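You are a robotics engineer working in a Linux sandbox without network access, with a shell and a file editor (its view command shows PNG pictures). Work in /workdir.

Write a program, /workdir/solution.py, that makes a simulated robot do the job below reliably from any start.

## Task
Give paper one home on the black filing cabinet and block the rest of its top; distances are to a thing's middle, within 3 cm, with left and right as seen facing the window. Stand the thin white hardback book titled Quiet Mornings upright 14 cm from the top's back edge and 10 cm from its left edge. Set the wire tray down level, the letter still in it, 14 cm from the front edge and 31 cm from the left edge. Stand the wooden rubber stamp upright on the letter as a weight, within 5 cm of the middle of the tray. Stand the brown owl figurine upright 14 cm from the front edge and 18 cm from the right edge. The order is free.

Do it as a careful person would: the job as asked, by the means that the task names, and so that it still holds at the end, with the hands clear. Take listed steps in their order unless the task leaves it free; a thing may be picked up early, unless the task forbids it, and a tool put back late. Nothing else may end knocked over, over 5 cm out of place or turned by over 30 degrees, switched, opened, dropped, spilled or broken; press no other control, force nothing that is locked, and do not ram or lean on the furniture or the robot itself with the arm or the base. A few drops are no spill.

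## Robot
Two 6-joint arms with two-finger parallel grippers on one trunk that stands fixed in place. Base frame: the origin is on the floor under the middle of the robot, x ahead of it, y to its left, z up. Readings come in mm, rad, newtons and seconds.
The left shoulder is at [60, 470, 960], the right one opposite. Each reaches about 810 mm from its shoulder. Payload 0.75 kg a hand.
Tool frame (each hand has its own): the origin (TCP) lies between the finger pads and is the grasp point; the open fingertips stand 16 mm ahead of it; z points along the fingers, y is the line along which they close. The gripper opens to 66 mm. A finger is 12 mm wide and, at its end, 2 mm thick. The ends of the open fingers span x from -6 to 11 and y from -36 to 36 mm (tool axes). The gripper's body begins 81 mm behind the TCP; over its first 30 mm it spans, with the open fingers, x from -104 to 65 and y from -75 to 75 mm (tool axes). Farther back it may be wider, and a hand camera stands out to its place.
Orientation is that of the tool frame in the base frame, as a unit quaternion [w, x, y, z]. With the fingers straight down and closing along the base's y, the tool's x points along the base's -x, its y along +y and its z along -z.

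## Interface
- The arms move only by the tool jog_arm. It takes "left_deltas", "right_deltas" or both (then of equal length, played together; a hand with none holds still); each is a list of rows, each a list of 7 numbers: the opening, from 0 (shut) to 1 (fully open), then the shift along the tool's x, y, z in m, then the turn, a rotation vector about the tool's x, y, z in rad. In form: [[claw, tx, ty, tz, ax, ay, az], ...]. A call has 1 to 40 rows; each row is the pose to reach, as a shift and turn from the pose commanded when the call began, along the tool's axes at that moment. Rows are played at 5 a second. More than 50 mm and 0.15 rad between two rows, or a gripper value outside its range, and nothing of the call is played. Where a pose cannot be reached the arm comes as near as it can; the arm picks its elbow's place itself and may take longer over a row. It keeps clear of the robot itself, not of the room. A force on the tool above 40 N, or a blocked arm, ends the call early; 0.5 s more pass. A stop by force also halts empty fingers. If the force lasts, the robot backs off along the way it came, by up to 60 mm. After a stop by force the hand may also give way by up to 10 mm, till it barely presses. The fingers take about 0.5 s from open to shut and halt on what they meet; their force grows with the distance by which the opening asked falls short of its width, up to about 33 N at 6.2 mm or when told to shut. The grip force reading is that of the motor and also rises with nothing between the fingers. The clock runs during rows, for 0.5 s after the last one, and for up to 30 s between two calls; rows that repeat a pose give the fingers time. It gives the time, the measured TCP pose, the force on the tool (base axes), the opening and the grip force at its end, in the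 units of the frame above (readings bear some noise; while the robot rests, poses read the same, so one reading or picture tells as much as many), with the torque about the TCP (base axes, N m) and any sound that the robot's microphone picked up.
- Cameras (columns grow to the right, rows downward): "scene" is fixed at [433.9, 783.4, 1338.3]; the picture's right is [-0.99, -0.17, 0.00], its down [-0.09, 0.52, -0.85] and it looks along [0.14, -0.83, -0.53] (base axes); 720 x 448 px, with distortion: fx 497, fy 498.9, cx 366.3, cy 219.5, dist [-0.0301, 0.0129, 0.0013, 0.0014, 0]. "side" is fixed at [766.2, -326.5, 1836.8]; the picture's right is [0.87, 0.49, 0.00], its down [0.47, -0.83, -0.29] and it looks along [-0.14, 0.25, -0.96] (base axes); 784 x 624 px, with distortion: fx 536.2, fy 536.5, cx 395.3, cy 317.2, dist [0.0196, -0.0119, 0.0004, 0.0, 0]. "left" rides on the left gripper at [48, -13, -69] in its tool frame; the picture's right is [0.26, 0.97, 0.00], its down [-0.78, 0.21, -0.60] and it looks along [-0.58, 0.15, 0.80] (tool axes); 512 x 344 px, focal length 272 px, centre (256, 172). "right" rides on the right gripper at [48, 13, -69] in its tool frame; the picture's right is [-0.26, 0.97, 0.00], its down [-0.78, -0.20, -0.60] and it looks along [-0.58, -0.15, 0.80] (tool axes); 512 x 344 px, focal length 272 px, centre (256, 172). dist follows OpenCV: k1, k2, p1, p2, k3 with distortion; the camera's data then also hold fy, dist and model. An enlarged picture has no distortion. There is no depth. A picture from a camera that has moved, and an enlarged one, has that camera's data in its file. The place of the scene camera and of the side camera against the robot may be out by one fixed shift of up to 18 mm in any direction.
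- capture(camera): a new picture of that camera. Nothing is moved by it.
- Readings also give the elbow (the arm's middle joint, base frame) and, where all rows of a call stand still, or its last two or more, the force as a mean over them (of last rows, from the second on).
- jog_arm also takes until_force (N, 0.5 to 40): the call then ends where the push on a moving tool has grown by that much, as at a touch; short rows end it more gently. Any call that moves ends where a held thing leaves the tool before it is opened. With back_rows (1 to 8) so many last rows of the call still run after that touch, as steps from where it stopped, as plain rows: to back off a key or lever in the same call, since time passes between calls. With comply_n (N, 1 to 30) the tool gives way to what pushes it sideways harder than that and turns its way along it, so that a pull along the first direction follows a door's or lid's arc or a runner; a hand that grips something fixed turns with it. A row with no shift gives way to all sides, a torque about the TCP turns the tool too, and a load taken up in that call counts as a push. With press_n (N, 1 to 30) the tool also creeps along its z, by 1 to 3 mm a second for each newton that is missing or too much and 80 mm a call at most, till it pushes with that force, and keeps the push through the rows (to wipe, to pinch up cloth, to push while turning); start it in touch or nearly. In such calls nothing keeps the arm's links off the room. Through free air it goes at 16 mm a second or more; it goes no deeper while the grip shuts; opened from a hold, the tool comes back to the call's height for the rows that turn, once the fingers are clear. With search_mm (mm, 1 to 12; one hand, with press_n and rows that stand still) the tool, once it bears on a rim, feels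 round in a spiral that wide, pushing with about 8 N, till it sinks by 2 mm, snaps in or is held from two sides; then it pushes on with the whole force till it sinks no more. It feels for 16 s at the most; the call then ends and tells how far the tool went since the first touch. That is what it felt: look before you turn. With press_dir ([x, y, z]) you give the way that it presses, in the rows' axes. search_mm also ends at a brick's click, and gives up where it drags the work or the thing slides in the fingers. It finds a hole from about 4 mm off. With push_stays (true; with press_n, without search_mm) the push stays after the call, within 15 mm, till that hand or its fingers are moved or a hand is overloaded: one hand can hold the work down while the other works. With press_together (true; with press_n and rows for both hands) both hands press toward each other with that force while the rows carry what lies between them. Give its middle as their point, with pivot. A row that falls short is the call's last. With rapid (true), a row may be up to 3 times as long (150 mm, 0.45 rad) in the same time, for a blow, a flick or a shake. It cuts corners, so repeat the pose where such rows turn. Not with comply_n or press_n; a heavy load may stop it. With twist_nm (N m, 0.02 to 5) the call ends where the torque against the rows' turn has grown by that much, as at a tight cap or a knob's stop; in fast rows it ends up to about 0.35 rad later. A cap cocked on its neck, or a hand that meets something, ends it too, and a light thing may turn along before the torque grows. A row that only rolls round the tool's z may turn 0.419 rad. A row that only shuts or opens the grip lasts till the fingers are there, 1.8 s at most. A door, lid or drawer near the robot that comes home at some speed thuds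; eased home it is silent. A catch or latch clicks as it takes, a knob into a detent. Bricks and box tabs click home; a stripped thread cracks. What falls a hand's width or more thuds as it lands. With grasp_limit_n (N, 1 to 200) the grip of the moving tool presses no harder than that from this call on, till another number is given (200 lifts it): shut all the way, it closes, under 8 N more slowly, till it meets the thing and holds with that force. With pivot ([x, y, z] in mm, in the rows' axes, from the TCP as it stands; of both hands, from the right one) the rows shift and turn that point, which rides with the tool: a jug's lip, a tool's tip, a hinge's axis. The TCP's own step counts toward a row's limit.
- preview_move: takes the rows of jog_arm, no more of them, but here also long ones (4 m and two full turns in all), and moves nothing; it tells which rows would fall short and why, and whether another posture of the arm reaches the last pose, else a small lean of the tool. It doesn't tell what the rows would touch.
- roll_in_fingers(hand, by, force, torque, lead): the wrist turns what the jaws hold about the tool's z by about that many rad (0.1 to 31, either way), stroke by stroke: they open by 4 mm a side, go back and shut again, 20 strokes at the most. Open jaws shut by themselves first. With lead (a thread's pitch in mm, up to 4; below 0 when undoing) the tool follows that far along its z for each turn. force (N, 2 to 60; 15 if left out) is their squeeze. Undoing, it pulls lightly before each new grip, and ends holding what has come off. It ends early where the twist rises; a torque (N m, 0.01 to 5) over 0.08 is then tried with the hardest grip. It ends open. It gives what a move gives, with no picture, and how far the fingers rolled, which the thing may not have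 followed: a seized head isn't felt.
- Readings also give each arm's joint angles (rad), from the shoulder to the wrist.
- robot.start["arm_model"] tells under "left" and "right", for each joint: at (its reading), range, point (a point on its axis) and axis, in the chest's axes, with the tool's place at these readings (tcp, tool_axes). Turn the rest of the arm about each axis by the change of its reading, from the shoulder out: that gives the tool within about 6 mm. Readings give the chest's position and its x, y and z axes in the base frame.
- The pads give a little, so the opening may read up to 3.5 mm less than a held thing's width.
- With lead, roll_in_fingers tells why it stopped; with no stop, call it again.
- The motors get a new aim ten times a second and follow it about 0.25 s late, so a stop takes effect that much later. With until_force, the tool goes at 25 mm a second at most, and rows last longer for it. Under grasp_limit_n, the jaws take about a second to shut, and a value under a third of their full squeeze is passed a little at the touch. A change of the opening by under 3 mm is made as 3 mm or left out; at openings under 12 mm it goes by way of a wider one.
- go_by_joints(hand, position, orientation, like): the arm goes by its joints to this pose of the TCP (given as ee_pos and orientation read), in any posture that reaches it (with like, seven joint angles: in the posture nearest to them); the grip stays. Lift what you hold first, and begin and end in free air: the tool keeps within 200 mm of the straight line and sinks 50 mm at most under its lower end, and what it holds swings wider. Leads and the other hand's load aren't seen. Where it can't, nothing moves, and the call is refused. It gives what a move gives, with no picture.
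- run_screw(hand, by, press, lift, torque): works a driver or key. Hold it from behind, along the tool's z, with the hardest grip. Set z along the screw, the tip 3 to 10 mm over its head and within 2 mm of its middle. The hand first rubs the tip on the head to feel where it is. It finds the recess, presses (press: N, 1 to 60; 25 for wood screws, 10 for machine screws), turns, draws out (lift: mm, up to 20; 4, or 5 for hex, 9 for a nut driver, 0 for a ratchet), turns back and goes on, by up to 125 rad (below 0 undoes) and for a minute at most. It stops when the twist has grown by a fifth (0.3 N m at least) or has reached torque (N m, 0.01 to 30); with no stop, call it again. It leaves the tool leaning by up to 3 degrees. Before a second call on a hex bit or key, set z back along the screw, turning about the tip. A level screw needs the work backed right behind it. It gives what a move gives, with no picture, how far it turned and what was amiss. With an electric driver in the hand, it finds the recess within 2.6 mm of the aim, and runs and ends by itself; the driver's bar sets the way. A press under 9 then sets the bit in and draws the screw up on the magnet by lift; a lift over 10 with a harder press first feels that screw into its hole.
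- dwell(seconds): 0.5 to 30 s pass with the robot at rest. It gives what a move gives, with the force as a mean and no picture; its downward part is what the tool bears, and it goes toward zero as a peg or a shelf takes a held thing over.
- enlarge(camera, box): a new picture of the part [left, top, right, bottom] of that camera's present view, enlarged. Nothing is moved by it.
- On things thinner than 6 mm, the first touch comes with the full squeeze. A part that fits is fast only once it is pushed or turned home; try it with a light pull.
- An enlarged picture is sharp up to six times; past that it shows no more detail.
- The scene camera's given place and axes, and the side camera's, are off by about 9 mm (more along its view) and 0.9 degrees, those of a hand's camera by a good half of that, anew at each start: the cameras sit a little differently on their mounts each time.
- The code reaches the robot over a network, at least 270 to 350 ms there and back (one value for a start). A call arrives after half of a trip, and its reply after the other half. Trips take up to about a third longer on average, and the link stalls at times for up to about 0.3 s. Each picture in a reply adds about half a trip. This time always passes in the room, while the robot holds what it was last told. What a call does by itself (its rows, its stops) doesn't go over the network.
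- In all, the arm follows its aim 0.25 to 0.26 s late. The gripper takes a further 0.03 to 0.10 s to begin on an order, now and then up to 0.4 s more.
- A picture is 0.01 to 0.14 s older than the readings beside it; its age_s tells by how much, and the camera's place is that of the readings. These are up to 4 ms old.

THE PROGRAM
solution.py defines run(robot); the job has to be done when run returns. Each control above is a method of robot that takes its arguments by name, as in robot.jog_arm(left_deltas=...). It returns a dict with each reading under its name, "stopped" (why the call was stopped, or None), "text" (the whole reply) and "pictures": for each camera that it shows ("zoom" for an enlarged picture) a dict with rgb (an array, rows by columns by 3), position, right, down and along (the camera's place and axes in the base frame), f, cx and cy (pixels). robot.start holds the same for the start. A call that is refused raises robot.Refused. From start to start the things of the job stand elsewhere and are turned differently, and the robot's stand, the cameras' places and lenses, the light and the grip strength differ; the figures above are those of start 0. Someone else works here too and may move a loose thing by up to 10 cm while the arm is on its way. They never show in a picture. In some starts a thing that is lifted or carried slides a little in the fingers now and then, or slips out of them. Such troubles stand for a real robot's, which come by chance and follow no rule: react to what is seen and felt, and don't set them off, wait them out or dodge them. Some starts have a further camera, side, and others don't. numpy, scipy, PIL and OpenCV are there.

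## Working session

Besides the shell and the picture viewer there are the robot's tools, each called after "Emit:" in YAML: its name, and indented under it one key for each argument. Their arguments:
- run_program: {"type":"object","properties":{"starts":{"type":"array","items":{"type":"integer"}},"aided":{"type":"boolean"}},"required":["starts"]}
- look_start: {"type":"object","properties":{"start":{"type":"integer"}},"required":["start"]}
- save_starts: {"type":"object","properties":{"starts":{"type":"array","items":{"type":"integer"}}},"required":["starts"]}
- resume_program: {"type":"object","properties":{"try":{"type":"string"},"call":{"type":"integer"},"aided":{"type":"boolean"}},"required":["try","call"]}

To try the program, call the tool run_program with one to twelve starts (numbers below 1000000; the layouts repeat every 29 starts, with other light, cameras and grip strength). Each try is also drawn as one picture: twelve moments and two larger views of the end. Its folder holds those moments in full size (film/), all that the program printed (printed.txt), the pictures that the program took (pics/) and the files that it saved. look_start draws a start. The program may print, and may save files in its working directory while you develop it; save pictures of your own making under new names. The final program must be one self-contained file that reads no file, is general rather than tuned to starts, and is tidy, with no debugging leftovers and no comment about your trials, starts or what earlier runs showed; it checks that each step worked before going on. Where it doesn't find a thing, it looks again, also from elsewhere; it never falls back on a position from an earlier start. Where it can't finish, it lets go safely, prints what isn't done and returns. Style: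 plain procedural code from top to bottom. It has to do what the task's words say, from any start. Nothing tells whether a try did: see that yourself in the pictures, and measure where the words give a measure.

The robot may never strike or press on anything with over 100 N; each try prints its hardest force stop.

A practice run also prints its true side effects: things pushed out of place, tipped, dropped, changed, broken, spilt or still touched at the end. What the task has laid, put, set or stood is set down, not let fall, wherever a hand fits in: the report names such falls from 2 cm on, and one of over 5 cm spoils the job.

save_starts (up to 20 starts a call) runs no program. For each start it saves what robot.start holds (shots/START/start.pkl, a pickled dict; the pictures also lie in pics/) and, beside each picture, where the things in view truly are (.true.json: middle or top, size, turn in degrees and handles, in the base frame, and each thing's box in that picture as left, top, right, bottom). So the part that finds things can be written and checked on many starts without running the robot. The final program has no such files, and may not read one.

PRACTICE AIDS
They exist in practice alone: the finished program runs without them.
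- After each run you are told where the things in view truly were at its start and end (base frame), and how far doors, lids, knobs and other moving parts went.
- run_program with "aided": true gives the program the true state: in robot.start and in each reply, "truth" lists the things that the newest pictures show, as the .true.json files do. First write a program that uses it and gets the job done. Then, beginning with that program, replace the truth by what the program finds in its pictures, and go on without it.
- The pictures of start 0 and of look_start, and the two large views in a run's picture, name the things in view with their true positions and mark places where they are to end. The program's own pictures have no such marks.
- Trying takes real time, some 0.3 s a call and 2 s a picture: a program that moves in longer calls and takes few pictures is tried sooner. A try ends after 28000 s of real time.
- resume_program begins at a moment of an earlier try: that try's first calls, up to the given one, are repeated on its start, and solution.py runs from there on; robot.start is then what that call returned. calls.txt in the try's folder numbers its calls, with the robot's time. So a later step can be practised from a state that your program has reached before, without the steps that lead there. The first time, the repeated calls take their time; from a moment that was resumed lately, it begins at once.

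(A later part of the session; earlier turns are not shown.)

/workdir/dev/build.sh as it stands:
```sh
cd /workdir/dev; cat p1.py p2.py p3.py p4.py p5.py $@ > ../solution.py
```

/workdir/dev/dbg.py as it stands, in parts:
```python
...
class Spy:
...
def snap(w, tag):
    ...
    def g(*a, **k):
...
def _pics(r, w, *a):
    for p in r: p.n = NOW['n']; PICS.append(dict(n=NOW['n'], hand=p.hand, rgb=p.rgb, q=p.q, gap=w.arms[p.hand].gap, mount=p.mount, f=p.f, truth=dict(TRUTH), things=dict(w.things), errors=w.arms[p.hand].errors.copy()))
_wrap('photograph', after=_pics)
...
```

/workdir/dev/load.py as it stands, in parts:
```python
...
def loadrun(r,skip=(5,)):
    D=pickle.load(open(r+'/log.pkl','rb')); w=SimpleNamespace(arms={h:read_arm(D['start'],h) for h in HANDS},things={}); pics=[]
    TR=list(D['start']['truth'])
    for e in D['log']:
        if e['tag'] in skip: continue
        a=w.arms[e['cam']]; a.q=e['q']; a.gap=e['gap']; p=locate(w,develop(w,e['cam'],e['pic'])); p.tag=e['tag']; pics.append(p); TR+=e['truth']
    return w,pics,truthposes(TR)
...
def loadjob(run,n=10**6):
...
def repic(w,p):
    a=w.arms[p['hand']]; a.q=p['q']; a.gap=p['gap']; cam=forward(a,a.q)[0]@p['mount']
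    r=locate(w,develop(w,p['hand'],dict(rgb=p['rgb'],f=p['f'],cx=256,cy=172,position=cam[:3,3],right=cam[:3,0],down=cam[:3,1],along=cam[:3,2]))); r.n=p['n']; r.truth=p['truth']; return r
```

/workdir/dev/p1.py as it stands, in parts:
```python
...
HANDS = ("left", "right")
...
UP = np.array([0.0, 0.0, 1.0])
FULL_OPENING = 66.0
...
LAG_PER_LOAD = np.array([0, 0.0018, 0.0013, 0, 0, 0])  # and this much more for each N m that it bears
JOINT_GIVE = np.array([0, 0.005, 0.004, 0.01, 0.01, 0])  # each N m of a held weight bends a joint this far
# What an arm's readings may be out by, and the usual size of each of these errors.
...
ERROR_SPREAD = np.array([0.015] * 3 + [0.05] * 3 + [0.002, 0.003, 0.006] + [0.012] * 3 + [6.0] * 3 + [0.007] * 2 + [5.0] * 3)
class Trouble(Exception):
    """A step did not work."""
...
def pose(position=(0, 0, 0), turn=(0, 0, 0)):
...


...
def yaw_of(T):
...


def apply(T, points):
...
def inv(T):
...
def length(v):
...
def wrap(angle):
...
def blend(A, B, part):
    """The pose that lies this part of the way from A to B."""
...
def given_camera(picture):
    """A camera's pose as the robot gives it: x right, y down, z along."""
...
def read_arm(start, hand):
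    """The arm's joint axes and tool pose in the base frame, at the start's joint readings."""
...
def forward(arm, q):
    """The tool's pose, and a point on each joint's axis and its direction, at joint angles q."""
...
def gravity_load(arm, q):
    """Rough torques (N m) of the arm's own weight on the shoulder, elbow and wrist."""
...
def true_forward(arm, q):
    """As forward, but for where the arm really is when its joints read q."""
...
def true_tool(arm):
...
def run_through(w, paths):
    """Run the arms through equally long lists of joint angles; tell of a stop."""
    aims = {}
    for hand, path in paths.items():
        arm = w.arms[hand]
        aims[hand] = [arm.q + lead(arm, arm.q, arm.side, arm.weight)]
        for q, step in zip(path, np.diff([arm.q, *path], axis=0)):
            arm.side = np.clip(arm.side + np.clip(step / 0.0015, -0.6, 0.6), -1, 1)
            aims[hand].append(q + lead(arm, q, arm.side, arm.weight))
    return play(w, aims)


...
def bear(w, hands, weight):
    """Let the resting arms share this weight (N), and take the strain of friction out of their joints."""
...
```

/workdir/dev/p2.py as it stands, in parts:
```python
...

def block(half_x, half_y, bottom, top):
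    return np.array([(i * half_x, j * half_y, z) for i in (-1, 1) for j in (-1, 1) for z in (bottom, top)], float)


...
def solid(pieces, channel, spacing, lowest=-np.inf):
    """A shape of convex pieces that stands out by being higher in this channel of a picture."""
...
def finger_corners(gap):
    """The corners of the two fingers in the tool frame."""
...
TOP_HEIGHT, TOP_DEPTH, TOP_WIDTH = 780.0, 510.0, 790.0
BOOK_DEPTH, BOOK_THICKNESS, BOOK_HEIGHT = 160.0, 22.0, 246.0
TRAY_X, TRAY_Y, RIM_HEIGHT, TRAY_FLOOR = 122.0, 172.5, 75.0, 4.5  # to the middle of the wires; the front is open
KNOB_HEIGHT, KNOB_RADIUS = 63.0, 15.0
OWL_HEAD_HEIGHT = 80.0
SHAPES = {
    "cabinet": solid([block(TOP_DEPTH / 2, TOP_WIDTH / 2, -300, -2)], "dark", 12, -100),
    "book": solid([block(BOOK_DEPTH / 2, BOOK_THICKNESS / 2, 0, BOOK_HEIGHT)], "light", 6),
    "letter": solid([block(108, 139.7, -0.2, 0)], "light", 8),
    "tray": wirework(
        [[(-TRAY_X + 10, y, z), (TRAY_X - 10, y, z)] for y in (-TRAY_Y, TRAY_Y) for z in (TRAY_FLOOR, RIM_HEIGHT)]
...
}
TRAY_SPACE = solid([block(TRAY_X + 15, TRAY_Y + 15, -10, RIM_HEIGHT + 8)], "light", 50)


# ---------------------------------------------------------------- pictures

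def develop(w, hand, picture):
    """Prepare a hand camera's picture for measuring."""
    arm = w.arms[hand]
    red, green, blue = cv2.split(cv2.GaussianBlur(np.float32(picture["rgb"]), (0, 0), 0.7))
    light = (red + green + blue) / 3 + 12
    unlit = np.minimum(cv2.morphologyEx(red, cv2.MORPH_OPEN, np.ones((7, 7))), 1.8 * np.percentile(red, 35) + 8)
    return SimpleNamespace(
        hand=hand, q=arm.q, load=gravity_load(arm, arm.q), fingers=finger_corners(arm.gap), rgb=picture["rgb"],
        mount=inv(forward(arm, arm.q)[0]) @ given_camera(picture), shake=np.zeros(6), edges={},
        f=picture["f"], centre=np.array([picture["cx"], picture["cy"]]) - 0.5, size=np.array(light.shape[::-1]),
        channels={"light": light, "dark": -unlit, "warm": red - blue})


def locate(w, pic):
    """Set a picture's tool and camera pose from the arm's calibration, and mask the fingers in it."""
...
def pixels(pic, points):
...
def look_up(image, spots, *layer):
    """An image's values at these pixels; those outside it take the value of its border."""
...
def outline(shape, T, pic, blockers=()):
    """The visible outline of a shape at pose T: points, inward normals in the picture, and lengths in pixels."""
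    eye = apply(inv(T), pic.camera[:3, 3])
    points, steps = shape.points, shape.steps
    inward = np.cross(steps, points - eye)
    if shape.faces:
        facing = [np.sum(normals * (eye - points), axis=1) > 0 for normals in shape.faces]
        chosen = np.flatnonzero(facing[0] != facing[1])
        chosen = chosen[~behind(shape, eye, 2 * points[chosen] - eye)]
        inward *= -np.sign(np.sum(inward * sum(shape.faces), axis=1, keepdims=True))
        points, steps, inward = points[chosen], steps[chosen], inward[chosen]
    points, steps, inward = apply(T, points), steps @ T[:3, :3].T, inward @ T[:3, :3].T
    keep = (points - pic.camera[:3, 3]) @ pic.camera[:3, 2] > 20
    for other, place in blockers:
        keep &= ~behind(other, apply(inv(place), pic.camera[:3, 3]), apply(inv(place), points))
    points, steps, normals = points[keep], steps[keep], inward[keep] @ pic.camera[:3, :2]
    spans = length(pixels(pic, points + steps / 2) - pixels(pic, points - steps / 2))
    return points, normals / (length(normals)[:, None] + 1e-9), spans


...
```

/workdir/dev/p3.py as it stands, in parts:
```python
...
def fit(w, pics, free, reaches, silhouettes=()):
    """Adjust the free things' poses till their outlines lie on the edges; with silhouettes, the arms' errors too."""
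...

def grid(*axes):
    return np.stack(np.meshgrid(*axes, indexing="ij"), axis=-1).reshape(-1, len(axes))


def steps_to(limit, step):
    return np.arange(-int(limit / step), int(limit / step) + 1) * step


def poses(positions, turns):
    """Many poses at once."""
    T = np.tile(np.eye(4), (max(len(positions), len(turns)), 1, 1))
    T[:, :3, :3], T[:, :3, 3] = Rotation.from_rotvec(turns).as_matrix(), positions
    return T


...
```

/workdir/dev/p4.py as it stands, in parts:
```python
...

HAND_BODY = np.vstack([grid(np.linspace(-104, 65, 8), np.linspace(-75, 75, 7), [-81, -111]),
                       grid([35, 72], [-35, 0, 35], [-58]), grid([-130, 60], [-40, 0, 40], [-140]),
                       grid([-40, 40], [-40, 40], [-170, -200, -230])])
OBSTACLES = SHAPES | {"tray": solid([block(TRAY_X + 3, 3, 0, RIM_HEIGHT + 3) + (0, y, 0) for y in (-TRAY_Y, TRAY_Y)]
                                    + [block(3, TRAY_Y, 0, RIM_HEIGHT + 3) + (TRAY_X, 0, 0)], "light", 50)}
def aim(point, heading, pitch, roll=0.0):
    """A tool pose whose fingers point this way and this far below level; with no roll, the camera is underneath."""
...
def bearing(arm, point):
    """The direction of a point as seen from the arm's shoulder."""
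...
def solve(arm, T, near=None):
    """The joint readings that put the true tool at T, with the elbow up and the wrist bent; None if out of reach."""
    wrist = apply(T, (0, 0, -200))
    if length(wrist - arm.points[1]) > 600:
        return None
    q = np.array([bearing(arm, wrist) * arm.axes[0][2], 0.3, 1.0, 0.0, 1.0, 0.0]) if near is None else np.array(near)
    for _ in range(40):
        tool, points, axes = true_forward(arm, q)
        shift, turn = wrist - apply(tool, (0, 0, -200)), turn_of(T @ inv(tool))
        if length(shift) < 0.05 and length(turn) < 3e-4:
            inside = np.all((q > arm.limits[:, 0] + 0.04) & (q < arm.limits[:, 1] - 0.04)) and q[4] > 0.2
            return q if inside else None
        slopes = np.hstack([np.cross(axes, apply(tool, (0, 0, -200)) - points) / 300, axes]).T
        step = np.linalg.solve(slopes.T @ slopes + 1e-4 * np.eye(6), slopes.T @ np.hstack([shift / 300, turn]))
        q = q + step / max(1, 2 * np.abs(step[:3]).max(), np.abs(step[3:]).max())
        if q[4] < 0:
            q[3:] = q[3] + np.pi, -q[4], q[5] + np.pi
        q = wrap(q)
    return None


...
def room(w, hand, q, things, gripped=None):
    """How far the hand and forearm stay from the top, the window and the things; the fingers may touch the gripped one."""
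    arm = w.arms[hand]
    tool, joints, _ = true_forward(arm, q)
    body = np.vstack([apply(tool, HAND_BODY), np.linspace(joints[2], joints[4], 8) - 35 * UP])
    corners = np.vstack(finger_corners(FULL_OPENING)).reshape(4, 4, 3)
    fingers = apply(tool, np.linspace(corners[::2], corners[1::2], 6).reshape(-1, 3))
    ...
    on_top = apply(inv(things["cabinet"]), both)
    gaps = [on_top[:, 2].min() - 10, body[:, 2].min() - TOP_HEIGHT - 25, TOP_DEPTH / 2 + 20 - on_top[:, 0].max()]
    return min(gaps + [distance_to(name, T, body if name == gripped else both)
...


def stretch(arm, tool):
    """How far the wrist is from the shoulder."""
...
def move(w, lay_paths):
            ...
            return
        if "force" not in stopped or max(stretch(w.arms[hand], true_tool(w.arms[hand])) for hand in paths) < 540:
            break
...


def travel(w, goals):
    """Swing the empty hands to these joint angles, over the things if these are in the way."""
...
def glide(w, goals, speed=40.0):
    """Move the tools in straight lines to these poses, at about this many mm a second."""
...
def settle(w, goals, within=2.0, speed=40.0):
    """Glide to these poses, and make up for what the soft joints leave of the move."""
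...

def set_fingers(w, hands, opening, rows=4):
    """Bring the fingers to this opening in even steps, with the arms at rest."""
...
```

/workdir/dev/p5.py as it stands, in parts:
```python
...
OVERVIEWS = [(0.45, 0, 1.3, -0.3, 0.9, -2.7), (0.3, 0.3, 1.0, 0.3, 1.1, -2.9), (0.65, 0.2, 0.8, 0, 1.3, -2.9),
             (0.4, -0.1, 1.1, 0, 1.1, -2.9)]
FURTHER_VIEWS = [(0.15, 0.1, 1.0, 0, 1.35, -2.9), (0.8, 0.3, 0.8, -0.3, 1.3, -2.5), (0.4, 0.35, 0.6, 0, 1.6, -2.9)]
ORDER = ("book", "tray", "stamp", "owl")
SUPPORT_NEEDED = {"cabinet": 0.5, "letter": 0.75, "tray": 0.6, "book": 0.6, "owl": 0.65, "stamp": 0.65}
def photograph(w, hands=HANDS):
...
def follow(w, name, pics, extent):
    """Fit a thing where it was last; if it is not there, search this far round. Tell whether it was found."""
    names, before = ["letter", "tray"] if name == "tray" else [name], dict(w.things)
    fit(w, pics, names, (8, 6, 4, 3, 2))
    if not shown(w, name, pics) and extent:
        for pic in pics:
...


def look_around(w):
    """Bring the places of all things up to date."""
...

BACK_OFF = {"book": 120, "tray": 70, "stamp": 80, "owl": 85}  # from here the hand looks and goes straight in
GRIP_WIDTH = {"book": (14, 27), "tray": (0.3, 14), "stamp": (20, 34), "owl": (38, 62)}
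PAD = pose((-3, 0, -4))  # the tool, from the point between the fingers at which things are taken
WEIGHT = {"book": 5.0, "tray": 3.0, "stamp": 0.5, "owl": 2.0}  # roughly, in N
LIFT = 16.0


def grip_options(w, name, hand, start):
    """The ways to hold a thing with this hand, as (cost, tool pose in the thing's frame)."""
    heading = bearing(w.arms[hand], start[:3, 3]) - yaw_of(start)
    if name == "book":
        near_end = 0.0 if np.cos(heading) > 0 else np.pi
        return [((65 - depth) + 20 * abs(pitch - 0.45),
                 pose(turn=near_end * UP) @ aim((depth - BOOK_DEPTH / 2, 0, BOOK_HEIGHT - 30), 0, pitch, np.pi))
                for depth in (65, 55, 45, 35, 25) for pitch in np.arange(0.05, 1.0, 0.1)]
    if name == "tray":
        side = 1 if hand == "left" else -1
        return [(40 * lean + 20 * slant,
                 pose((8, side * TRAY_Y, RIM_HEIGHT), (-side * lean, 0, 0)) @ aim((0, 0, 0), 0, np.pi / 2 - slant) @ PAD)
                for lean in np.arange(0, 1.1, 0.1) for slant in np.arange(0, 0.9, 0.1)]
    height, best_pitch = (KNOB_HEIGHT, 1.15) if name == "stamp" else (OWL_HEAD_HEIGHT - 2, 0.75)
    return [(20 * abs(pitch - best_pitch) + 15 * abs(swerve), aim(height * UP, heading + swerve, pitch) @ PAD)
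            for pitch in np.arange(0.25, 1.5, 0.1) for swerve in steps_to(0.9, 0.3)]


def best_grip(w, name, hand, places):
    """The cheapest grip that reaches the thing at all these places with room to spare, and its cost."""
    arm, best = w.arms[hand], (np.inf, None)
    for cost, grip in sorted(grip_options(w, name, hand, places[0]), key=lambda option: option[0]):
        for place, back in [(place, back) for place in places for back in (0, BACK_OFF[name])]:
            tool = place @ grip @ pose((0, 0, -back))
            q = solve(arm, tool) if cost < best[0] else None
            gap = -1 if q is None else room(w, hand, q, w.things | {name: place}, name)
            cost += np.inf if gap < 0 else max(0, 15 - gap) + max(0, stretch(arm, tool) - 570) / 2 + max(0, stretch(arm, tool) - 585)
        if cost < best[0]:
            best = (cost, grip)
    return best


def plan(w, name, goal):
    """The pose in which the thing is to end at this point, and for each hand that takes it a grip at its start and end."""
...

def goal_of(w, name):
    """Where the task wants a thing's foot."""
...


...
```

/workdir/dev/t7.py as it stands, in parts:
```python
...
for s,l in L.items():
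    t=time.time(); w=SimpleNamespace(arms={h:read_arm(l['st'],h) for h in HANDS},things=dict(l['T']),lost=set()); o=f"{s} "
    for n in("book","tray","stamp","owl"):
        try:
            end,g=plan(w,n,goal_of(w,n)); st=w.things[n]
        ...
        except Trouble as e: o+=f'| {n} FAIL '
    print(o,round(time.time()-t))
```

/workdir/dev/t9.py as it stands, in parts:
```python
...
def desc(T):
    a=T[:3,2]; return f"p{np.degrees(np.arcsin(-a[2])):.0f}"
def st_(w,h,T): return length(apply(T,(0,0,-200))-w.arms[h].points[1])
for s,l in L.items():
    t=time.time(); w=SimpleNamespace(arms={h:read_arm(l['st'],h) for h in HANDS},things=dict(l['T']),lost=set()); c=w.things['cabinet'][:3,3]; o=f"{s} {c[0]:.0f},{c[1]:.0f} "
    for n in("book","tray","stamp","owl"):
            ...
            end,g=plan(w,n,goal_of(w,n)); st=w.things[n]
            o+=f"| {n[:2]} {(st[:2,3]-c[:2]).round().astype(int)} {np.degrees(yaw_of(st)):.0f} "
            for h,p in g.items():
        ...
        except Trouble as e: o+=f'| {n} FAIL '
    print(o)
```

View /workdir/view/a.png

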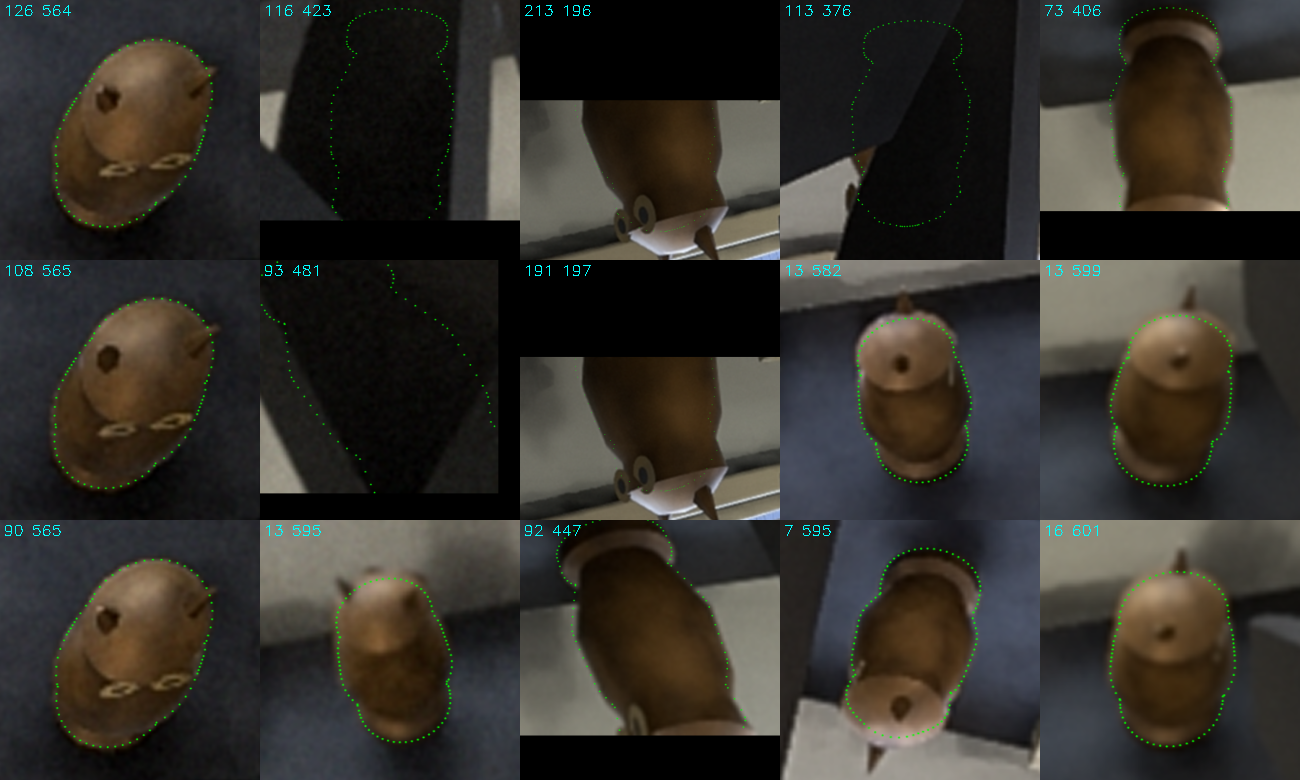

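```bash
cd /workdir/dev; cat > t22.py <<'E'
from load import *
L=pickle.load(open('layouts.pkl','rb'))
a=read_arm(L[0]['st'],'right'); print(a.points, a.limits.T)
for s,l in L.items():
    w=SimpleNamespace(arms={h:read_arm(l['st'],h) for h in HANDS},things=dict(l['T']),lost=set()); arm=w.arms['right']
    o=w.things['owl']; b=bearing(arm,o[:3,3]); r=length((o[:3,3]-arm.points[0])[:2]); g=goal_of(w,'owl')
    out=f"{s} {o[:2,3]} r {r:.0f} b {np.degrees(b):.0f} goal r {length((g-arm.points[0])[:2]):.0f} |"
    for p in (.2,.3,.4,.5,.6,.75):
        T=o@pose(turn=-yaw_of(o)*UP)@aim(74*UP,b,p,np.pi)@PAD; q=solve(arm,T)
        out+=f" {stretch(arm,T):.0f}"+(f"({q[1]:.2f},{q[4]:.2f})" if q is not None else '(    -    )')
    print(out)
E
python t22.py
```

```text
[[  60.11 -470.01  911.8 ]
 [  60.11 -470.01  959.9 ]
 [ 129.32 -411.63 1252.  ]
 [ 281.84 -282.86 1265.6 ]
 [ 358.06 -218.57 1272.4 ]
 [ 357.16 -219.27 1167.6 ]] [[-3.05 -1.82  0.03 -3.05 -1.83 -3.05]
 [ 3.05  1.22  3.11  3.05  2.2   3.05]]
0 [ 720. -368.] r 668 b 9 goal r 510 | 472(    -    ) 474(    -    ) 480(    -    ) 487(    -    ) 498(    -    ) 517(    -    )
1 [ 737. -193.] r 731 b 22 goal r 489 | 535(    -    ) 538(    -    ) 543(    -    ) 551(    -    ) 561(    -    ) 581(    -    )
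2 [ 783. -346.] r 734 b 10 goal r 465 | 537(    -    ) 540(    -    ) 545(    -    ) 553(    -    ) 564(    -    ) 583(    -    )
3 [ 783. -222.] r 764 b 19 goal r 490 | 568(    -    ) 571(    -    ) 576(    -    ) 584(    -    ) 594(    -    ) 614(    -    )
4 [ 769. -286.] r 733 b 15 goal r 490 | 536(    -    ) 539(    -    ) 544(    -    ) 552(    -    ) 562(    -    ) 582(    -    )
5 [ 752. -298.] r 713 b 14 goal r 490 | 517(    -    ) 520(    -    ) 525(    -    ) 533(    -    ) 543(    -    ) 563(    -    )
6 [ 751. -339.] r 703 b 11 goal r 490 | 507(    -    ) 510(    -    ) 515(    -    ) 523(    -    ) 533(    -    ) 553(    -    )
7 [ 649. -275.] r 621 b 18 goal r 465 | 426(    -    ) 428(    -    ) 433(    -    ) 440(    -    ) 451(    -    ) 470(    -    )
8 [ 726. -307.] r 686 b 14 goal r 490 | 490(    -    ) 492(    -    ) 497(    -    ) 505(    -    ) 516(    -    ) 535(    -    )
9 [ 776. -290.] r 738 b 14 goal r 465 | 542(    -    ) 545(    -    ) 550(    -    ) 558(    -    ) 568(    -    ) 588(    -    )
10 [ 782. -268.] r 750 b 16 goal r 510 | 554(    -    ) 556(    -    ) 562(    -    ) 570(    -    ) 580(    -    ) 599(    -    )
11 [ 690. -326.] r 646 b 13 goal r 490 | 451(    -    ) 453(    -    ) 458(    -    ) 466(    -    ) 476(    -    ) 496(    -    )
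12 [ 791. -320.] r 746 b 12 goal r 445 | 550(    -    ) 553(    -    ) 558(    -    ) 566(    -    ) 576(    -    ) 596(    -    )
13 [ 779. -221.] r 761 b 19 goal r 533 | 564(    -    ) 567(    -    ) 573(    -    ) 580(    -    ) 591(    -    ) 610(    -    )
14 [ 718. -341.] r 671 b 11 goal r 510 | 475(    -    ) 477(    -    ) 482(    -    ) 490(    -    ) 501(    -    ) 520(    -    )
15 [ 790. -384.] r 735 b 7 goal r 465 | 539(    -    ) 541(    -    ) 547(    -    ) 555(    -    ) 565(    -    ) 584(    -    )
16 [ 801. -284.] r 764 b 14 goal r 465 | 568(    -    ) 570(    -    ) 576(    -    ) 584(    -    ) 594(    -    ) 613(    -    )
17 [ 714. -278.] r 682 b 16 goal r 533 | 486(    -    ) 488(    -    ) 493(    -    ) 501(    -    ) 512(    -    ) 531(    -    )
18 [ 692. -330.] r 647 b 12 goal r 490 | 452(    -    ) 454(    -    ) 459(    -    ) 467(    -    ) 477(    -    ) 497(    -    )
19 [ 764. -391.] r 709 b 6 goal r 465 | 513(    -    ) 515(    -    ) 520(    -    ) 528(    -    ) 539(    -    ) 558(    -    )
20 [ 663. -191.] r 664 b 25 goal r 490 | 469(    -    ) 471(    -    ) 476(    -    ) 484(    -    ) 494(    -    ) 514(    -    )
21 [ 678. -312.] r 638 b 14 goal r 490 | 443(    -    ) 445(    -    ) 450(    -    ) 458(    -    ) 468(    -    ) 488(    -    )
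22 [ 763. -300.] r 723 b 14 goal r 490 | 527(    -    ) 530(    -    ) 535(    -    ) 543(    -    ) 553(    -    ) 573(    -    )
23 [ 647. -235.] r 632 b 22 goal r 490 | 437(    -    ) 439(    -    ) 444(    -    ) 452(    -    ) 462(    -    ) 482(    -    )
24 [ 741. -280.] r 707 b 16 goal r 465 | 511(    -    ) 514(    -    ) 519(    -    ) 527(    -    ) 537(    -    ) 557(    -    )
25 [ 735. -365.] r 683 b 9 goal r 510 | 487(    -    ) 490(    -    ) 495(    -    ) 503(    -    ) 513(    -    ) 532(    -    )
26 [ 807. -362.] r 755 b 8 goal r 445 | 558(    -    ) 561(    -    ) 566(    -    ) 574(    -    ) 585(    -    ) 604(    -    )
27 [ 748. -196.] r 741 b 22 goal r 490 | 545(    -    ) 547(    -    ) 552(    -    ) 560(    -    ) 571(    -    ) 590(    -    )
28 [ 770. -317.] r 726 b 12 goal r 465 | 530(    -    ) 533(    -    ) 538(    -    ) 546(    -    ) 556(    -    ) 576(    -    )
```

```bash
cd /workdir/dev; python show.py ../runs/014_start3 15 26; cat > t23.py <<'E'
from load import *
L=pickle.load(open('layouts.pkl','rb'))
o=[]
for s,l in L.items():
    T=l['T']; C=T['cabinet']; st=inv(C)@T['tray']; st=st@pose(turn=np.pi*UP) if abs(yaw_of(st))>2 else st; en=pose((-115,85,0))
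    P=np.vstack([np.linspace((TRAY_X,-TRAY_Y,0),(TRAY_X,TRAY_Y,0),40),np.linspace((-TRAY_X,TRAY_Y,0),(TRAY_X,TRAY_Y,0),30)])
    d=min(length(np.maximum(np.abs(apply(blend(st,en,p),P)[:,:2]-(150,-20))-(90,135),0)).min() for p in np.linspace(0,1,30))
    o.append(f"{s}:{np.degrees(yaw_of(st)):.0f}/{d:.0f}")
print(*o)
E
python t23.py
```

```text
0:1/49 1:1/53 2:1/46 3:1/53 4:1/53 5:1/53 6:1/51 7:1/53 8:1/53 9:1/53 10:1/53 11:1/51 12:1/53 13:1/51 14:1/49 15:1/53 16:1/53 17:1/53 18:1/53 19:1/43 20:1/53 21:1/52 22:1/53 23:1/53 24:1/53 25:1/53 26:1/43 27:1/53 28:1/46
```

View /workdir/view/a.png

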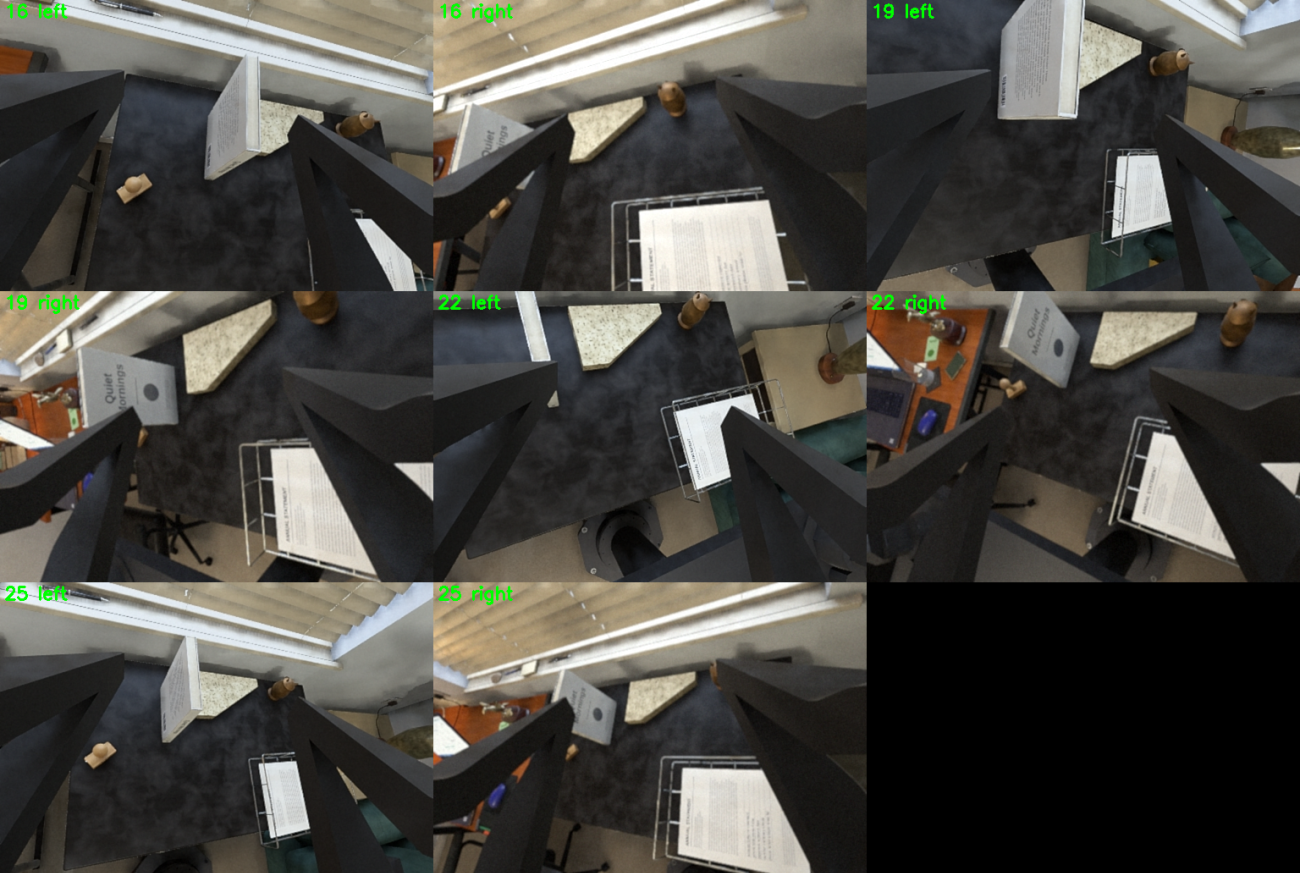

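```bash
cd /workdir/dev; python - <<'E'
s=open('p2.py').read()
s=s.replace('''TRAY_SPACE = solid([block(TRAY_X + 15, TRAY_Y + 15, -10, RIM_HEIGHT + 8)], "light", 50)
''','''TRAY_SPACE = solid([block(TRAY_X + 15, TRAY_Y + 15, -10, RIM_HEIGHT + 8)], "light", 50)
HAND_BODY = np.vstack([grid(np.linspace(-104, 65, 8), np.linspace(-75, 75, 7), [-81, -111]),
                       grid([35, 72], [-35, 0, 35], [-58]), grid([-130, 60], [-40, 0, 40], [-140]),
                       grid([-40, 40], [-40, 40], [-170, -200, -230])])
HAND_SPACE = solid([HAND_BODY, np.vstack(finger_corners(FULL_OPENING))], "dark", 50)
''')
s=s.replace('''def block(half_x''','''def grid(*axes):
    return np.stack(np.meshgrid(*axes, indexing="ij"), axis=-1).reshape(-1, len(axes))


def steps_to(limit, step):
    return np.arange(-int(limit / step), int(limit / step) + 1) * step


def block(half_x''')
s=s.replace('''        mount=inv(forward(arm, arm.q)[0]) @ given_camera(picture), shake=np.zeros(6), edges={},
''','''        mount=inv(forward(arm, arm.q)[0]) @ given_camera(picture), shake=np.zeros(6), edges={},
        other_hand=[(HAND_SPACE, true_tool(other)) for other in w.arms.values() if other is not arm],
''')
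s=s.replace("    for other, place in blockers:","    for other, place in [*blockers, *pic.other_hand]:")
open('p2.py','w').write(s)
s=open('p3.py').read()
a=s.index('def grid('); b=s.index('def poses(')
s=s[:a]+s[b:]
open('p3.py','w').write(s)
s=open('p4.py').read()
a=s.index('HAND_BODY ='); b=s.index('OBSTACLES =')
s=s[:a]+'WRIST = (0, 0, -200)  # in the tool frame\n'+s[b:]
s=s.replace('T, (0, 0, -200))','T, WRIST)').replace('tool, (0, 0, -200))','tool, WRIST)')
s=s.replace('+ 0.04) & (q < arm.limits[:, 1] - 0.04))','+ 0.025) & (q < arm.limits[:, 1] - 0.025))')
s=s.replace('body[:, 2].min() - TOP_HEIGHT - 25','body[:, 2].min() - TOP_HEIGHT - 12')
open('p4.py','w').write(s)
s=open('p1.py').read()
s=s.replace("np.clip(step / 0.0015, -0.6, 0.6)","np.clip(step / TURN_ROUND, -0.6, 0.6)")
s=s.replace("JOINT_GIVE = ","TURN_ROUND = np.array([0.002, 0.003, 0.008, 0.002, 0.002, 0.002])  # the move over which the lag is built up\nJOINT_GIVE = ")
open('p1.py','w').write(s)
s=open('load.py').read()
s=s.replace("    a=w.arms[p['hand']]; a.q=p['q']","    for h,o in w.arms.items(): o.q=p.get('qs',{}).get(h,p['q'])\n    a=w.arms[p['hand']]; a.q=p['q']")
s=s.replace("        a=w.arms[e['cam']]; a.q=e['q']","        for o in w.arms.values(): o.q=e['q']\n        a=w.arms[e['cam']]; a.q=e['q']")
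open('load.py','w').write(s)
s=open('dbg.py').read()
s=s.replace("q=p.q, gap","q=p.q, qs={h: a.q for h, a in w.arms.items()}, gap")
open('dbg.py','w').write(s)
E
cat > t24.py <<'E'
from load import *
L=pickle.load(open('layouts.pkl','rb'))
w,D=loadjob('014_start3'); P={h:repic(w,[p for p in D['pics'] if p['hand']==h][0]) for h in HANDS}
for a in w.arms.values(): a.errors[:]=0
def share(h,q,n,T):
    p=P[h]; p.q=np.array(q); p.load=gravity_load(w.arms[h],p.q); p.other_hand=[]; locate(w,p)
    o=[]
    for t in T:
        pts,N,S=outline(SHAPES[n],t,p); k=(look_up(p.clear,pixels(p,pts))>0)&(pts[:,2]<950); o.append(k.sum()/max(1,(pts[:,2]<950).sum()))
    return np.array(o)
C=[pose((x,y,780)) for x,y in((590,5),(590,-95),(640,5),(640,-45))]
B=[c@pose((93,174,0)) for c in C]+[c@pose((115,295,0),(0,0,.3)) for c in C]
O=[c@pose((x,y,0)) for c in C for x,y in ((60,-340),(200,-340),(200,-200),(60,-200),(-115,-215))]
S=[c@pose((x,y,0)) for c in C for x,y in ((-115,85),(-165,342),(0,240),(0,380),(-230,240))]
R=[]
for q in grid([.3,.45,.6],[.1,.3],[.8,1.0,1.2],[0,.3,.6,-.3],[.9,1.1,1.3],[-2.9,-2.6,-2.3]):
    b=share('right',q,'book',B); o=share('left',q,'owl',O[::3]); R.append((b.min()+.3*o.mean(),q,b,o.mean()))
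R.sort(key=lambda r:-r[0])
for r in R[:12]: print(r[1],r[2],round(r[3],2),true_forward(w.arms['right'],r[1])[0][:3,3].round(0),share('right',r[1],'stamp',S).mean().round(2))
print(share('right',OVERVIEWS[1],'book',B),true_forward(w.arms['right'],np.array(OVERVIEWS[1]))[0][:3,3])
E
time python t24.py
```

```text
[ 0.3  0.1  0.8  0.   1.1 -2.6] [1. 1. 1. 1. 1. 1. 1. 1.] 1.0 [ 543. -321. 1356.] 0.88
[ 0.3  0.1  0.8  0.   1.1 -2.3] [1. 1. 1. 1. 1. 1. 1. 1.] 1.0 [ 543. -321. 1356.] 0.91
[ 0.3  0.1  0.8  0.   1.3 -2.3] [1. 1. 1. 1. 1. 1. 1. 1.] 1.0 [ 524. -326. 1322.] 1.0
[ 0.3  0.1  0.8  0.3  0.9 -2.9] [1. 1. 1. 1. 1. 1. 1. 1.] 1.0 [ 538. -274. 1399.] 0.87
[ 0.3  0.1  0.8  0.3  1.1 -2.9] [1. 1. 1. 1. 1. 1. 1. 1.] 1.0 [ 523. -272. 1362.] 1.0
[ 0.3  0.1  0.8  0.3  1.3 -2.9] [1. 1. 1. 1. 1. 1. 1. 1.] 1.0 [ 502. -274. 1328.] 1.0
[ 0.3  0.1  0.8  0.3  1.3 -2.6] [1. 1. 1. 1. 1. 1. 1. 1.] 1.0 [ 502. -274. 1328.] 1.0
[ 0.3  0.1  1.   0.   0.9 -2.3] [1. 1. 1. 1. 1. 1. 1. 1.] 1.0 [ 574. -311. 1306.] 0.76
[ 0.3  0.1  1.   0.   1.1 -2.3] [1. 1. 1. 1. 1. 1. 1. 1.] 1.0 [ 555. -317. 1271.] 1.0
[ 0.3  0.1  1.   0.3  0.9 -2.9] [1. 1. 1. 1. 1. 1. 1. 1.] 1.0 [ 557. -268. 1312.] 1.0
[ 0.3  0.1  1.   0.3  0.9 -2.6] [1. 1. 1. 1. 1. 1. 1. 1.] 1.0 [ 557. -268. 1312.] 1.0
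[ 0.3  0.1  1.   0.3  1.1 -2.6] [1. 1. 1. 1. 1. 1. 1. 1.] 1.0 [ 536. -268. 1278.] 1.0
[0.77 0.94 1.   1.   0.74 0.82 1.   1.  ] [ 586.53 -252.09 1169.73]
real	0m4.905s
user	0m5.024s
sys	0m0.072s
```

```bash
cd /workdir/dev; python - <<'E'
s=open('p4.py').read()
s=s.replace("for hand in paths) < 540:","for hand in paths) < 480:")
s=s.replace('''def set_fingers(''','''def heights(w, hands):
    return np.array([true_tool(w.arms[hand])[2, 3] for hand in hands])


def touch_down(w, hands):
    """Lower the hands in short steps till they no longer follow, because what they hold stands on something."""
    behind_aim = np.zeros(len(hands))
    for _ in range(25):
        before = heights(w, hands)
        glide(w, {hand: pose(-6 * UP) @ true_tool(w.arms[hand]) for hand in hands})
        behind_aim = np.maximum(behind_aim + heights(w, hands) - (before - 6) - 0.5, 0)
        if behind_aim.min() > 9:
            return
    raise Trouble("it could not be set down")


def set_fingers(''')
open('p4.py','w').write(s)
s=open('p5.py').read()
s=s.replace('''ORDER = (''','''WATCHING = np.array([0.3, 0.15, 1.0, 0.3, 1.1, -2.65])  # the idle hand looks at the other one's work
ORDER = (''')
s=s.replace("fit(w, pics, names, (8, 6, 4, 3, 2))\n    if not","fit(w, pics, names, (16, 12, 8, 6, 4, 3, 2)[2 if extent else 0:])\n    if not")
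a=s.index('BACK_OFF = '); b=s.index('def goal_of')
s=s[:a]+'''BACK_OFF = {"book": 120, "tray": 70, "stamp": 80, "owl": 85}  # from here the hand looks and goes straight in
GRIP_WIDTH = {"book": (14, 27), "tray": (-1, 14), "stamp": (20, 34), "owl": (38, 62)}
PAD = pose((-3, 0, -4))  # the tool, from the point between the fingers at which things are taken
WEIGHT = {"book": 5.5, "tray": 3.0, "stamp": 0.5, "owl": 2.0}  # roughly, in N
LIFT = 16.0


def grip_options(w, name, hand, start):
    """The ways to hold a thing with this hand, as (cost, tool pose in the thing's frame)."""
    heading = bearing(w.arms[hand], start[:3, 3]) - yaw_of(start)
    if name == "book":
        near_end = pose(turn=(np.cos(heading) < 0) * np.pi * UP)
        return [(65 - depth + 20 * abs(pitch - 0.2), near_end @ aim((depth - BOOK_DEPTH / 2, 0, 170), 0, pitch))
                for depth in (65, 60, 55, 45, 35, 25) for pitch in np.arange(0, 0.6, 0.05)]
    if name == "tray":
        side = 1 if hand == "left" else -1
        return [(40 * lean + 20 * slant,
                 pose((4, side * TRAY_Y, RIM_HEIGHT), (-side * lean, 0, 0)) @ aim((0, 0, 0), 0, np.pi / 2 - slant) @ PAD)
                for lean in np.arange(0, 1.1, 0.1) for slant in np.arange(0, 0.9, 0.1)]
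    if name == "stamp":
        return [(20 * abs(pitch - 1.15) + 15 * abs(swerve), aim(KNOB_HEIGHT * UP, heading + swerve, pitch) @ PAD)
                for pitch in np.arange(0.25, 1.5, 0.1) for swerve in steps_to(0.9, 0.3)]
    return [(20 * abs(pitch - 0.6) + 15 * abs(abs(swerve) - 0.3) + 8 * (roll == 0), aim(OWL_NECK * UP, heading + swerve, pitch, roll) @ PAD)
            for pitch in np.arange(0.2, 1.1, 0.05) for swerve in steps_to(0.91, 0.15) for roll in (np.pi, 0)]


def best_grip(w, name, hand, places):
    """The cheapest grip that takes the thing through all these places with room to spare, and its cost."""
    arm, best = w.arms[hand], (np.inf, None)
    stations = [(places[0], BACK_OFF[name]), *[(place, 0) for place in places], (places[-1], BACK_OFF[name])]
    for cost, grip in sorted(grip_options(w, name, hand, places[0]), key=lambda option: option[0]):
        q = None
        for place, back in stations:
            tool = place @ grip @ pose((0, 0, -back))
            before, q = q, solve(arm, tool, q) if cost < best[0] else None
            gap = -1 if q is None or before is not None and np.abs(q - before).max() > 1.6 else room(w, hand, q, w.things | {name: place}, name)
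            cost += np.inf if gap < 0 else max(0, 12 - gap) + max(0, stretch(arm, tool) - 565) / 2 + 40 * max(0, 0.35 - q[4])
        if cost < best[0]:
            best = (cost, grip)
    return best


def plan(w, name, goal):
    """The pose in which the thing is to end at this point, and for each hand that takes it a grip at its start and end."""
    start = w.things[name]
    if name == "tray":
        end = pose(goal, yaw_of(w.things["cabinet"]) * UP)
        grips = {hand: [best_grip(w, name, hand, [place])[1] for place in (start, end)] for hand in HANDS}
    else:
        choices = []
        for hand, arm in w.arms.items():
            turn = bearing(arm, goal) - bearing(arm, start[:3, 3])
            square = wrap(2 * (yaw_of(w.things["cabinet"]) - yaw_of(start))) / 2
            for turn in square + steps_to(0.5, 0.05) if name == "book" else turn + steps_to(0.4, 0.4):
                end = pose(goal, (yaw_of(start) + turn) * UP)
                cost, grip = best_grip(w, name, hand, [start, way(name, start, end)[len(way(name, start, end)) // 2], end])
                if name == "book" and grip is not None:  # it is heavy, so it is best carried at an even stretch
                    cost += abs(stretch(arm, end @ grip) - stretch(arm, start @ grip))
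                choices.append((cost + 5 * abs(turn), end, {hand: [grip, grip]}))
        _, end, grips = min(choices, key=lambda choice: choice[0])
    if any(grip is None for pair in grips.values() for grip in pair):
        raise Trouble("no hand can reach it")
    return end, grips


def close_in(w, name, goal):
    """Bring the open hands before the thing and see from there that it still stands where it did."""
    for _ in range(3):
        if name in w.lost:
            raise Trouble("it was not found")
        end, grips = plan(w, name, goal)
        expected, back = w.things[name], pose((0, 0, -BACK_OFF[name]))
        travel(w, {hand: solve(arm, expected @ grips[hand][0] @ back) if hand in grips else WATCHING for hand, arm in w.arms.items()})
        pics = photograph(w, [hand for hand in HANDS if name != "book" or hand not in grips])
        if follow(w, name, pics, 0) and length((w.things[name] - expected)[:3, 3]) < 15:
            place = w.things[name]
            nudges = {pic.hand: pose((true_tool(w.arms[pic.hand]) @ inv(pic.tool) @ place - place)[:3, 3]) for pic in pics}
            return end, grips, {hand: nudges.get(hand, pose()) @ place @ pair[0] for hand, pair in grips.items()}
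        look_around(w)
    raise Trouble("it was not where it seemed to be")


def way(name, start, end):
    """The poses through which a thing is carried: low over the top, and clear of the stone at its back."""
    up = pose((LIFT + (RIM_HEIGHT + 8) * (max(start[2, 3], end[2, 3]) > TOP_HEIGHT + 1)) * UP)
    corners = [up @ start, up @ end]
    if name == "tray" and start[0, 3] > end[0, 3] + 30:
        corners.insert(1, pose((end[0, 3] - start[0, 3], 0, 0)) @ up @ start)
    places = corners[:1]
    for A, B in zip(corners, corners[1:]):
        count = int(length((B - A)[:3, 3]) / (26 if name == "book" else 120)) + 1
        places += [blend(A, B, (k + 1) / count) for k in range(count)]
    return places


def spare_elbow(arm, T):
    """The pose T less any small change of a long stretch, for which the elbow's friction would read as a push."""
    outward = apply(T, WRIST) - arm.points[1]
    change = length(outward) - stretch(arm, true_tool(arm))
    return pose(-change * outward / length(outward)) @ T if abs(change) < 6 and length(outward) > 500 else T


def carry(w, name, goals, gaps):
    """Carry a thing one step, and see that it stays put in the fingers."""
    for _ in range(3):
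        glide(w, {hand: spare_elbow(w.arms[hand], T) for hand, T in goals.items()})
        misses = np.array([(true_tool(w.arms[hand]) - T)[:3, 3] for hand, T in goals.items()])
        snap(w, "way")
        if name == "book" and misses[0, 2] > 10:  # rid of the weight, the arm has sprung up
            raise Trouble("it slid down in the fingers")
        if name != "tray" and any(abs(w.arms[hand].gap - gap) > 3 for hand, gap in gaps.items()):
            raise Trouble("it shifted in the fingers")
        if length(misses).max() < 9 and misses[:, 2].min() > -6:
            return


def move_thing(w, name, goal):
    """Take a thing, carry it and set it down with its foot's middle at the goal."""
    end, grips, first = close_in(w, name, goal)
    start, back = w.things[name], pose((0, 0, -BACK_OFF[name]))
    settle(w, {hand: T @ back for hand, T in first.items()}, 4.0)
    settle(w, first, 3.0)
    bear(w, grips, 0.0)
    snap(w, "at")
    set_fingers(w, grips, 0.0)
    snap(w, "shut")
    gaps = {hand: w.arms[hand].gap for hand in grips}
    slips = {hand: inv(start @ pair[0]) @ true_tool(w.arms[hand]) for hand, pair in grips.items()}

    def tools(place):
        part = length((place - start)[:2, 3]) / (length((place - start)[:2, 3]) + length((place - end)[:2, 3]))
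        return {hand: place @ blend(*pair, part) @ slips[hand] for hand, pair in grips.items()}

    try:
        if not all(GRIP_WIDTH[name][0] < gap < GRIP_WIDTH[name][1] for gap in gaps.values()):
            raise Trouble("the fingers did not shut on it")
        bear(w, grips, WEIGHT[name])
        try:
            for place in way(name, start, end):
                carry(w, name, tools(place), gaps)
                if name == "tray":
                    w.things["letter"] = pose(-LIFT * UP) @ place @ inv(w.things[name]) @ w.things["letter"]
                w.things[name] = pose((TOP_HEIGHT - place[2, 3]) * UP) @ place
        except Trouble as trouble:
            if "left the tool" not in str(trouble) and w.arms[next(iter(grips))].gap > GRIP_WIDTH[name][0]:
                if "slid" in str(trouble):
                    w.arms[next(iter(grips))].weight = 0.0
                    bear(w, grips, WEIGHT[name])
                    glide(w, {hand: pose(10 * UP) @ true_tool(w.arms[hand]) for hand in grips})
                    snap(w, "relift")
                touch_down(w, grips)
                snap(w, "down")
            raise
        if end[2, 3] > TOP_HEIGHT + 1:
            settle(w, tools(pose(25 * UP) @ end), 5.0, 25)
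            snap(w, "near")
            settle(w, tools(pose(6 * UP) @ end), 2.5, 25)
        else:
            touch_down(w, grips)
        snap(w, "down")
        w.things[name] = end
    finally:
        bear(w, grips, 0.0)
        snap(w, "rest")
        set_fingers(w, grips, FULL_OPENING, 8)
        snap(w, "open")
        glide(w, {hand: true_tool(w.arms[hand]) @ back for hand in grips})
        snap(w, "off")


'''+s[b:]
open('p5.py','w').write(s)
s=open('p2.py').read()
s=s.replace("OWL_HEAD_HEIGHT = 80.0","OWL_NECK = 74.0")
open('p2.py','w').write(s)
s=open('t9.py').read()
s=s.replace('''return f"p{np.degrees(np.arcsin(-a[2])):.0f}"''','''return f"p{np.degrees(np.arcsin(-a[2])):.0f}"+("u" if T[2,0]>0 else "d")''')
s=s.replace("    print(o)","    print(o,round(time.time()-t))").replace('''{(st[:2,3]-c[:2]).round().astype(int)} {np.degrees(yaw_of(st)):.0f} "''','''"+(f"{np.degrees(wrap(2*yaw_of(end))/2):.0f} d{80-abs(g['left'][0][0,3]):.0f} " if n=='book' else '')''')
s=s.replace('o=f"{s} {c[0]:.0f},{c[1]:.0f} "','o=f"{s} "\n    if len(sys.argv)>1:\n        for a in w.arms.values(): a.errors=np.random.randn(20)*ERROR_SPREAD*.8')
open('t9.py','w').write(s)
E
time python t9.py 1
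```

```text
0 | bo 17 d55 l p14d 569 564 | tr l p42d 589 546 r p90d 491 556 | st l p66d 443 565 | ow r p34u 508 351  9
1 | bo 17 d55 l p14d 500 497 | tr l p54d 562 480 r p90d 428 552 | st l p66d 446 490 | ow r p32u 566 326  9
2 | bo 20 d55 l p14d 530 531 | tr l p73d 559 504 r p90d 478 549 | st l p72d 296 547 | ow r p32u 568 350  7
3 | bo 17 d55 l p14d 500 497 | tr l p58d 564 481 r p90d 394 552 | st l p60d 431 478 | ow r p29u 594 371  10
4 | bo 17 d55 l p14d 500 497 | tr l p54d 567 481 r p90d 415 552 | st l p60d 456 496 | ow r p32u 567 373  7
5 | bo 17 d55 l p14d 500 497 | tr l p61d 559 481 r p90d 424 552 | st l p66d 291 495 | ow r p34u 553 376  7
6 | bo 17 d55 l p14d 499 497 | tr l p61d 558 480 r p90d 461 552 | st l p66d 268 495 | ow r p34u 543 376  7
7 | bo 20 d55 l p14d 530 531 | tr l p79d 557 504 r p90d 446 550 | st l p66d 397 530 | ow r p34u 461 307  8
8 | bo 17 d55 l p14d 499 496 | tr l p61d 565 480 r p90d 440 552 | st l p60d 459 469 | ow r p34u 526 376  9
9 | bo 20 d55 l p14d 530 531 | tr l p45d 567 504 r p90d 401 549 | st l p66d 320 530 | ow r p32u 573 350  7
10 | bo 17 d45 l p11d 559 556 | tr l p61d 569 547 r p90d 476 556 | st l p66d 354 565 | ow r p32u 585 347  9
11 | bo 17 d45 l p9d 487 486 | tr l p49d 565 481 r p90d 440 552 | st l p66d 445 490 | ow r p34u 486 376  9
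12 | bo 20 d55 l p14d 564 560 | tr l p58d 566 531 r p90d 411 520 | st l p66d 473 566 | ow r p32u 581 282  8
13 | bo 17 d55 l p14d 541 541 | tr l p42d 580 525 r p90d 490 558 | st l p66d 355 527 | ow r p32u 595 369  11
14 | bo 17 d55 l p14d 569 564 | tr l p61d 567 547 r p90d 519 556 | st l p66d 336 565 | ow r p34u 511 351  8
15 | bo 20 d55 l p14d 530 531 | tr l p73d 554 504 r p90d 451 549 | st l p66d 386 544 | ow r p32u 570 350  8
16 | bo 20 d55 l p14d 530 531 | tr l p45d 571 504 r p90d 410 549 | st l p72d 308 548 | ow r p17d 574 319  11
17 | bo 17 d55 l p14d 541 541 | tr l p59d 569 525 r p90d 498 558 | st l p66d 370 532 | ow r p34u 522 417  8
18 | bo 17 d55 l p14d 499 497 | tr l p62d 563 480 r p90d 393 552 | st l p54d 433 461 | ow r p32u 483 373  7
19 | bo 20 d55 l p14d 530 531 | tr l p54d 562 504 r p90d 453 549 | st l p66d 281 529 | ow r p37u 554 356  7
20 | bo 17 d55 l p14d 500 497 | tr l p90d 538 480 r p90d 474 552 | st l p66d 358 492 | ow r p34u 504 331  7
21 | bo 17 d55 l p14d 500 497 | tr l p79d 560 481 r p90d 478 552 | st l p66d 289 495 | ow r p32u 473 373  7
22 | bo 17 d55 l p14d 500 497 | tr l p66d 568 481 r p90d 416 552 | st l p66d 309 495 | ow r p34u 563 376  7
23 | bo 17 d55 l p14d 500 497 | tr l p50d 564 481 r p90d 414 552 | st l p66d 259 495 | ow r p32u 468 326  8
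24 | bo 20 d55 l p14d 530 531 | tr l p42d 572 504 r p90d 404 549 | st l p66d 453 530 | ow r p34u 547 307  7
25 | bo 17 d45 l p11d 559 556 | tr l p61d 557 547 r p90d 483 556 | st l p60d 492 548 | ow r p34u 523 351  9
26 | bo 20 d55 l p14d 564 560 | tr l p45d 564 532 r p90d 447 520 | st l p66d 316 559 | ow r p29u 585 278  10
27 | bo 17 d55 l p14d 499 497 | tr l p61d 565 480 r p90d 432 552 | st l p66d 368 490 | ow r p32u 575 326  9
28 | bo 20 d55 l p14d 530 531 | tr l p62d 566 504 r p90d 454 550 | st l p66d 367 530 | ow r p34u 566 353  8
real	3m56.460s
user	3m56.541s
sys	0m0.052s
```

```bash
cd /workdir/dev; sh build.sh dbg.py; python -c "
import ast;ast.parse(open('../solution.py').read())"
```

```text
(no output)
```

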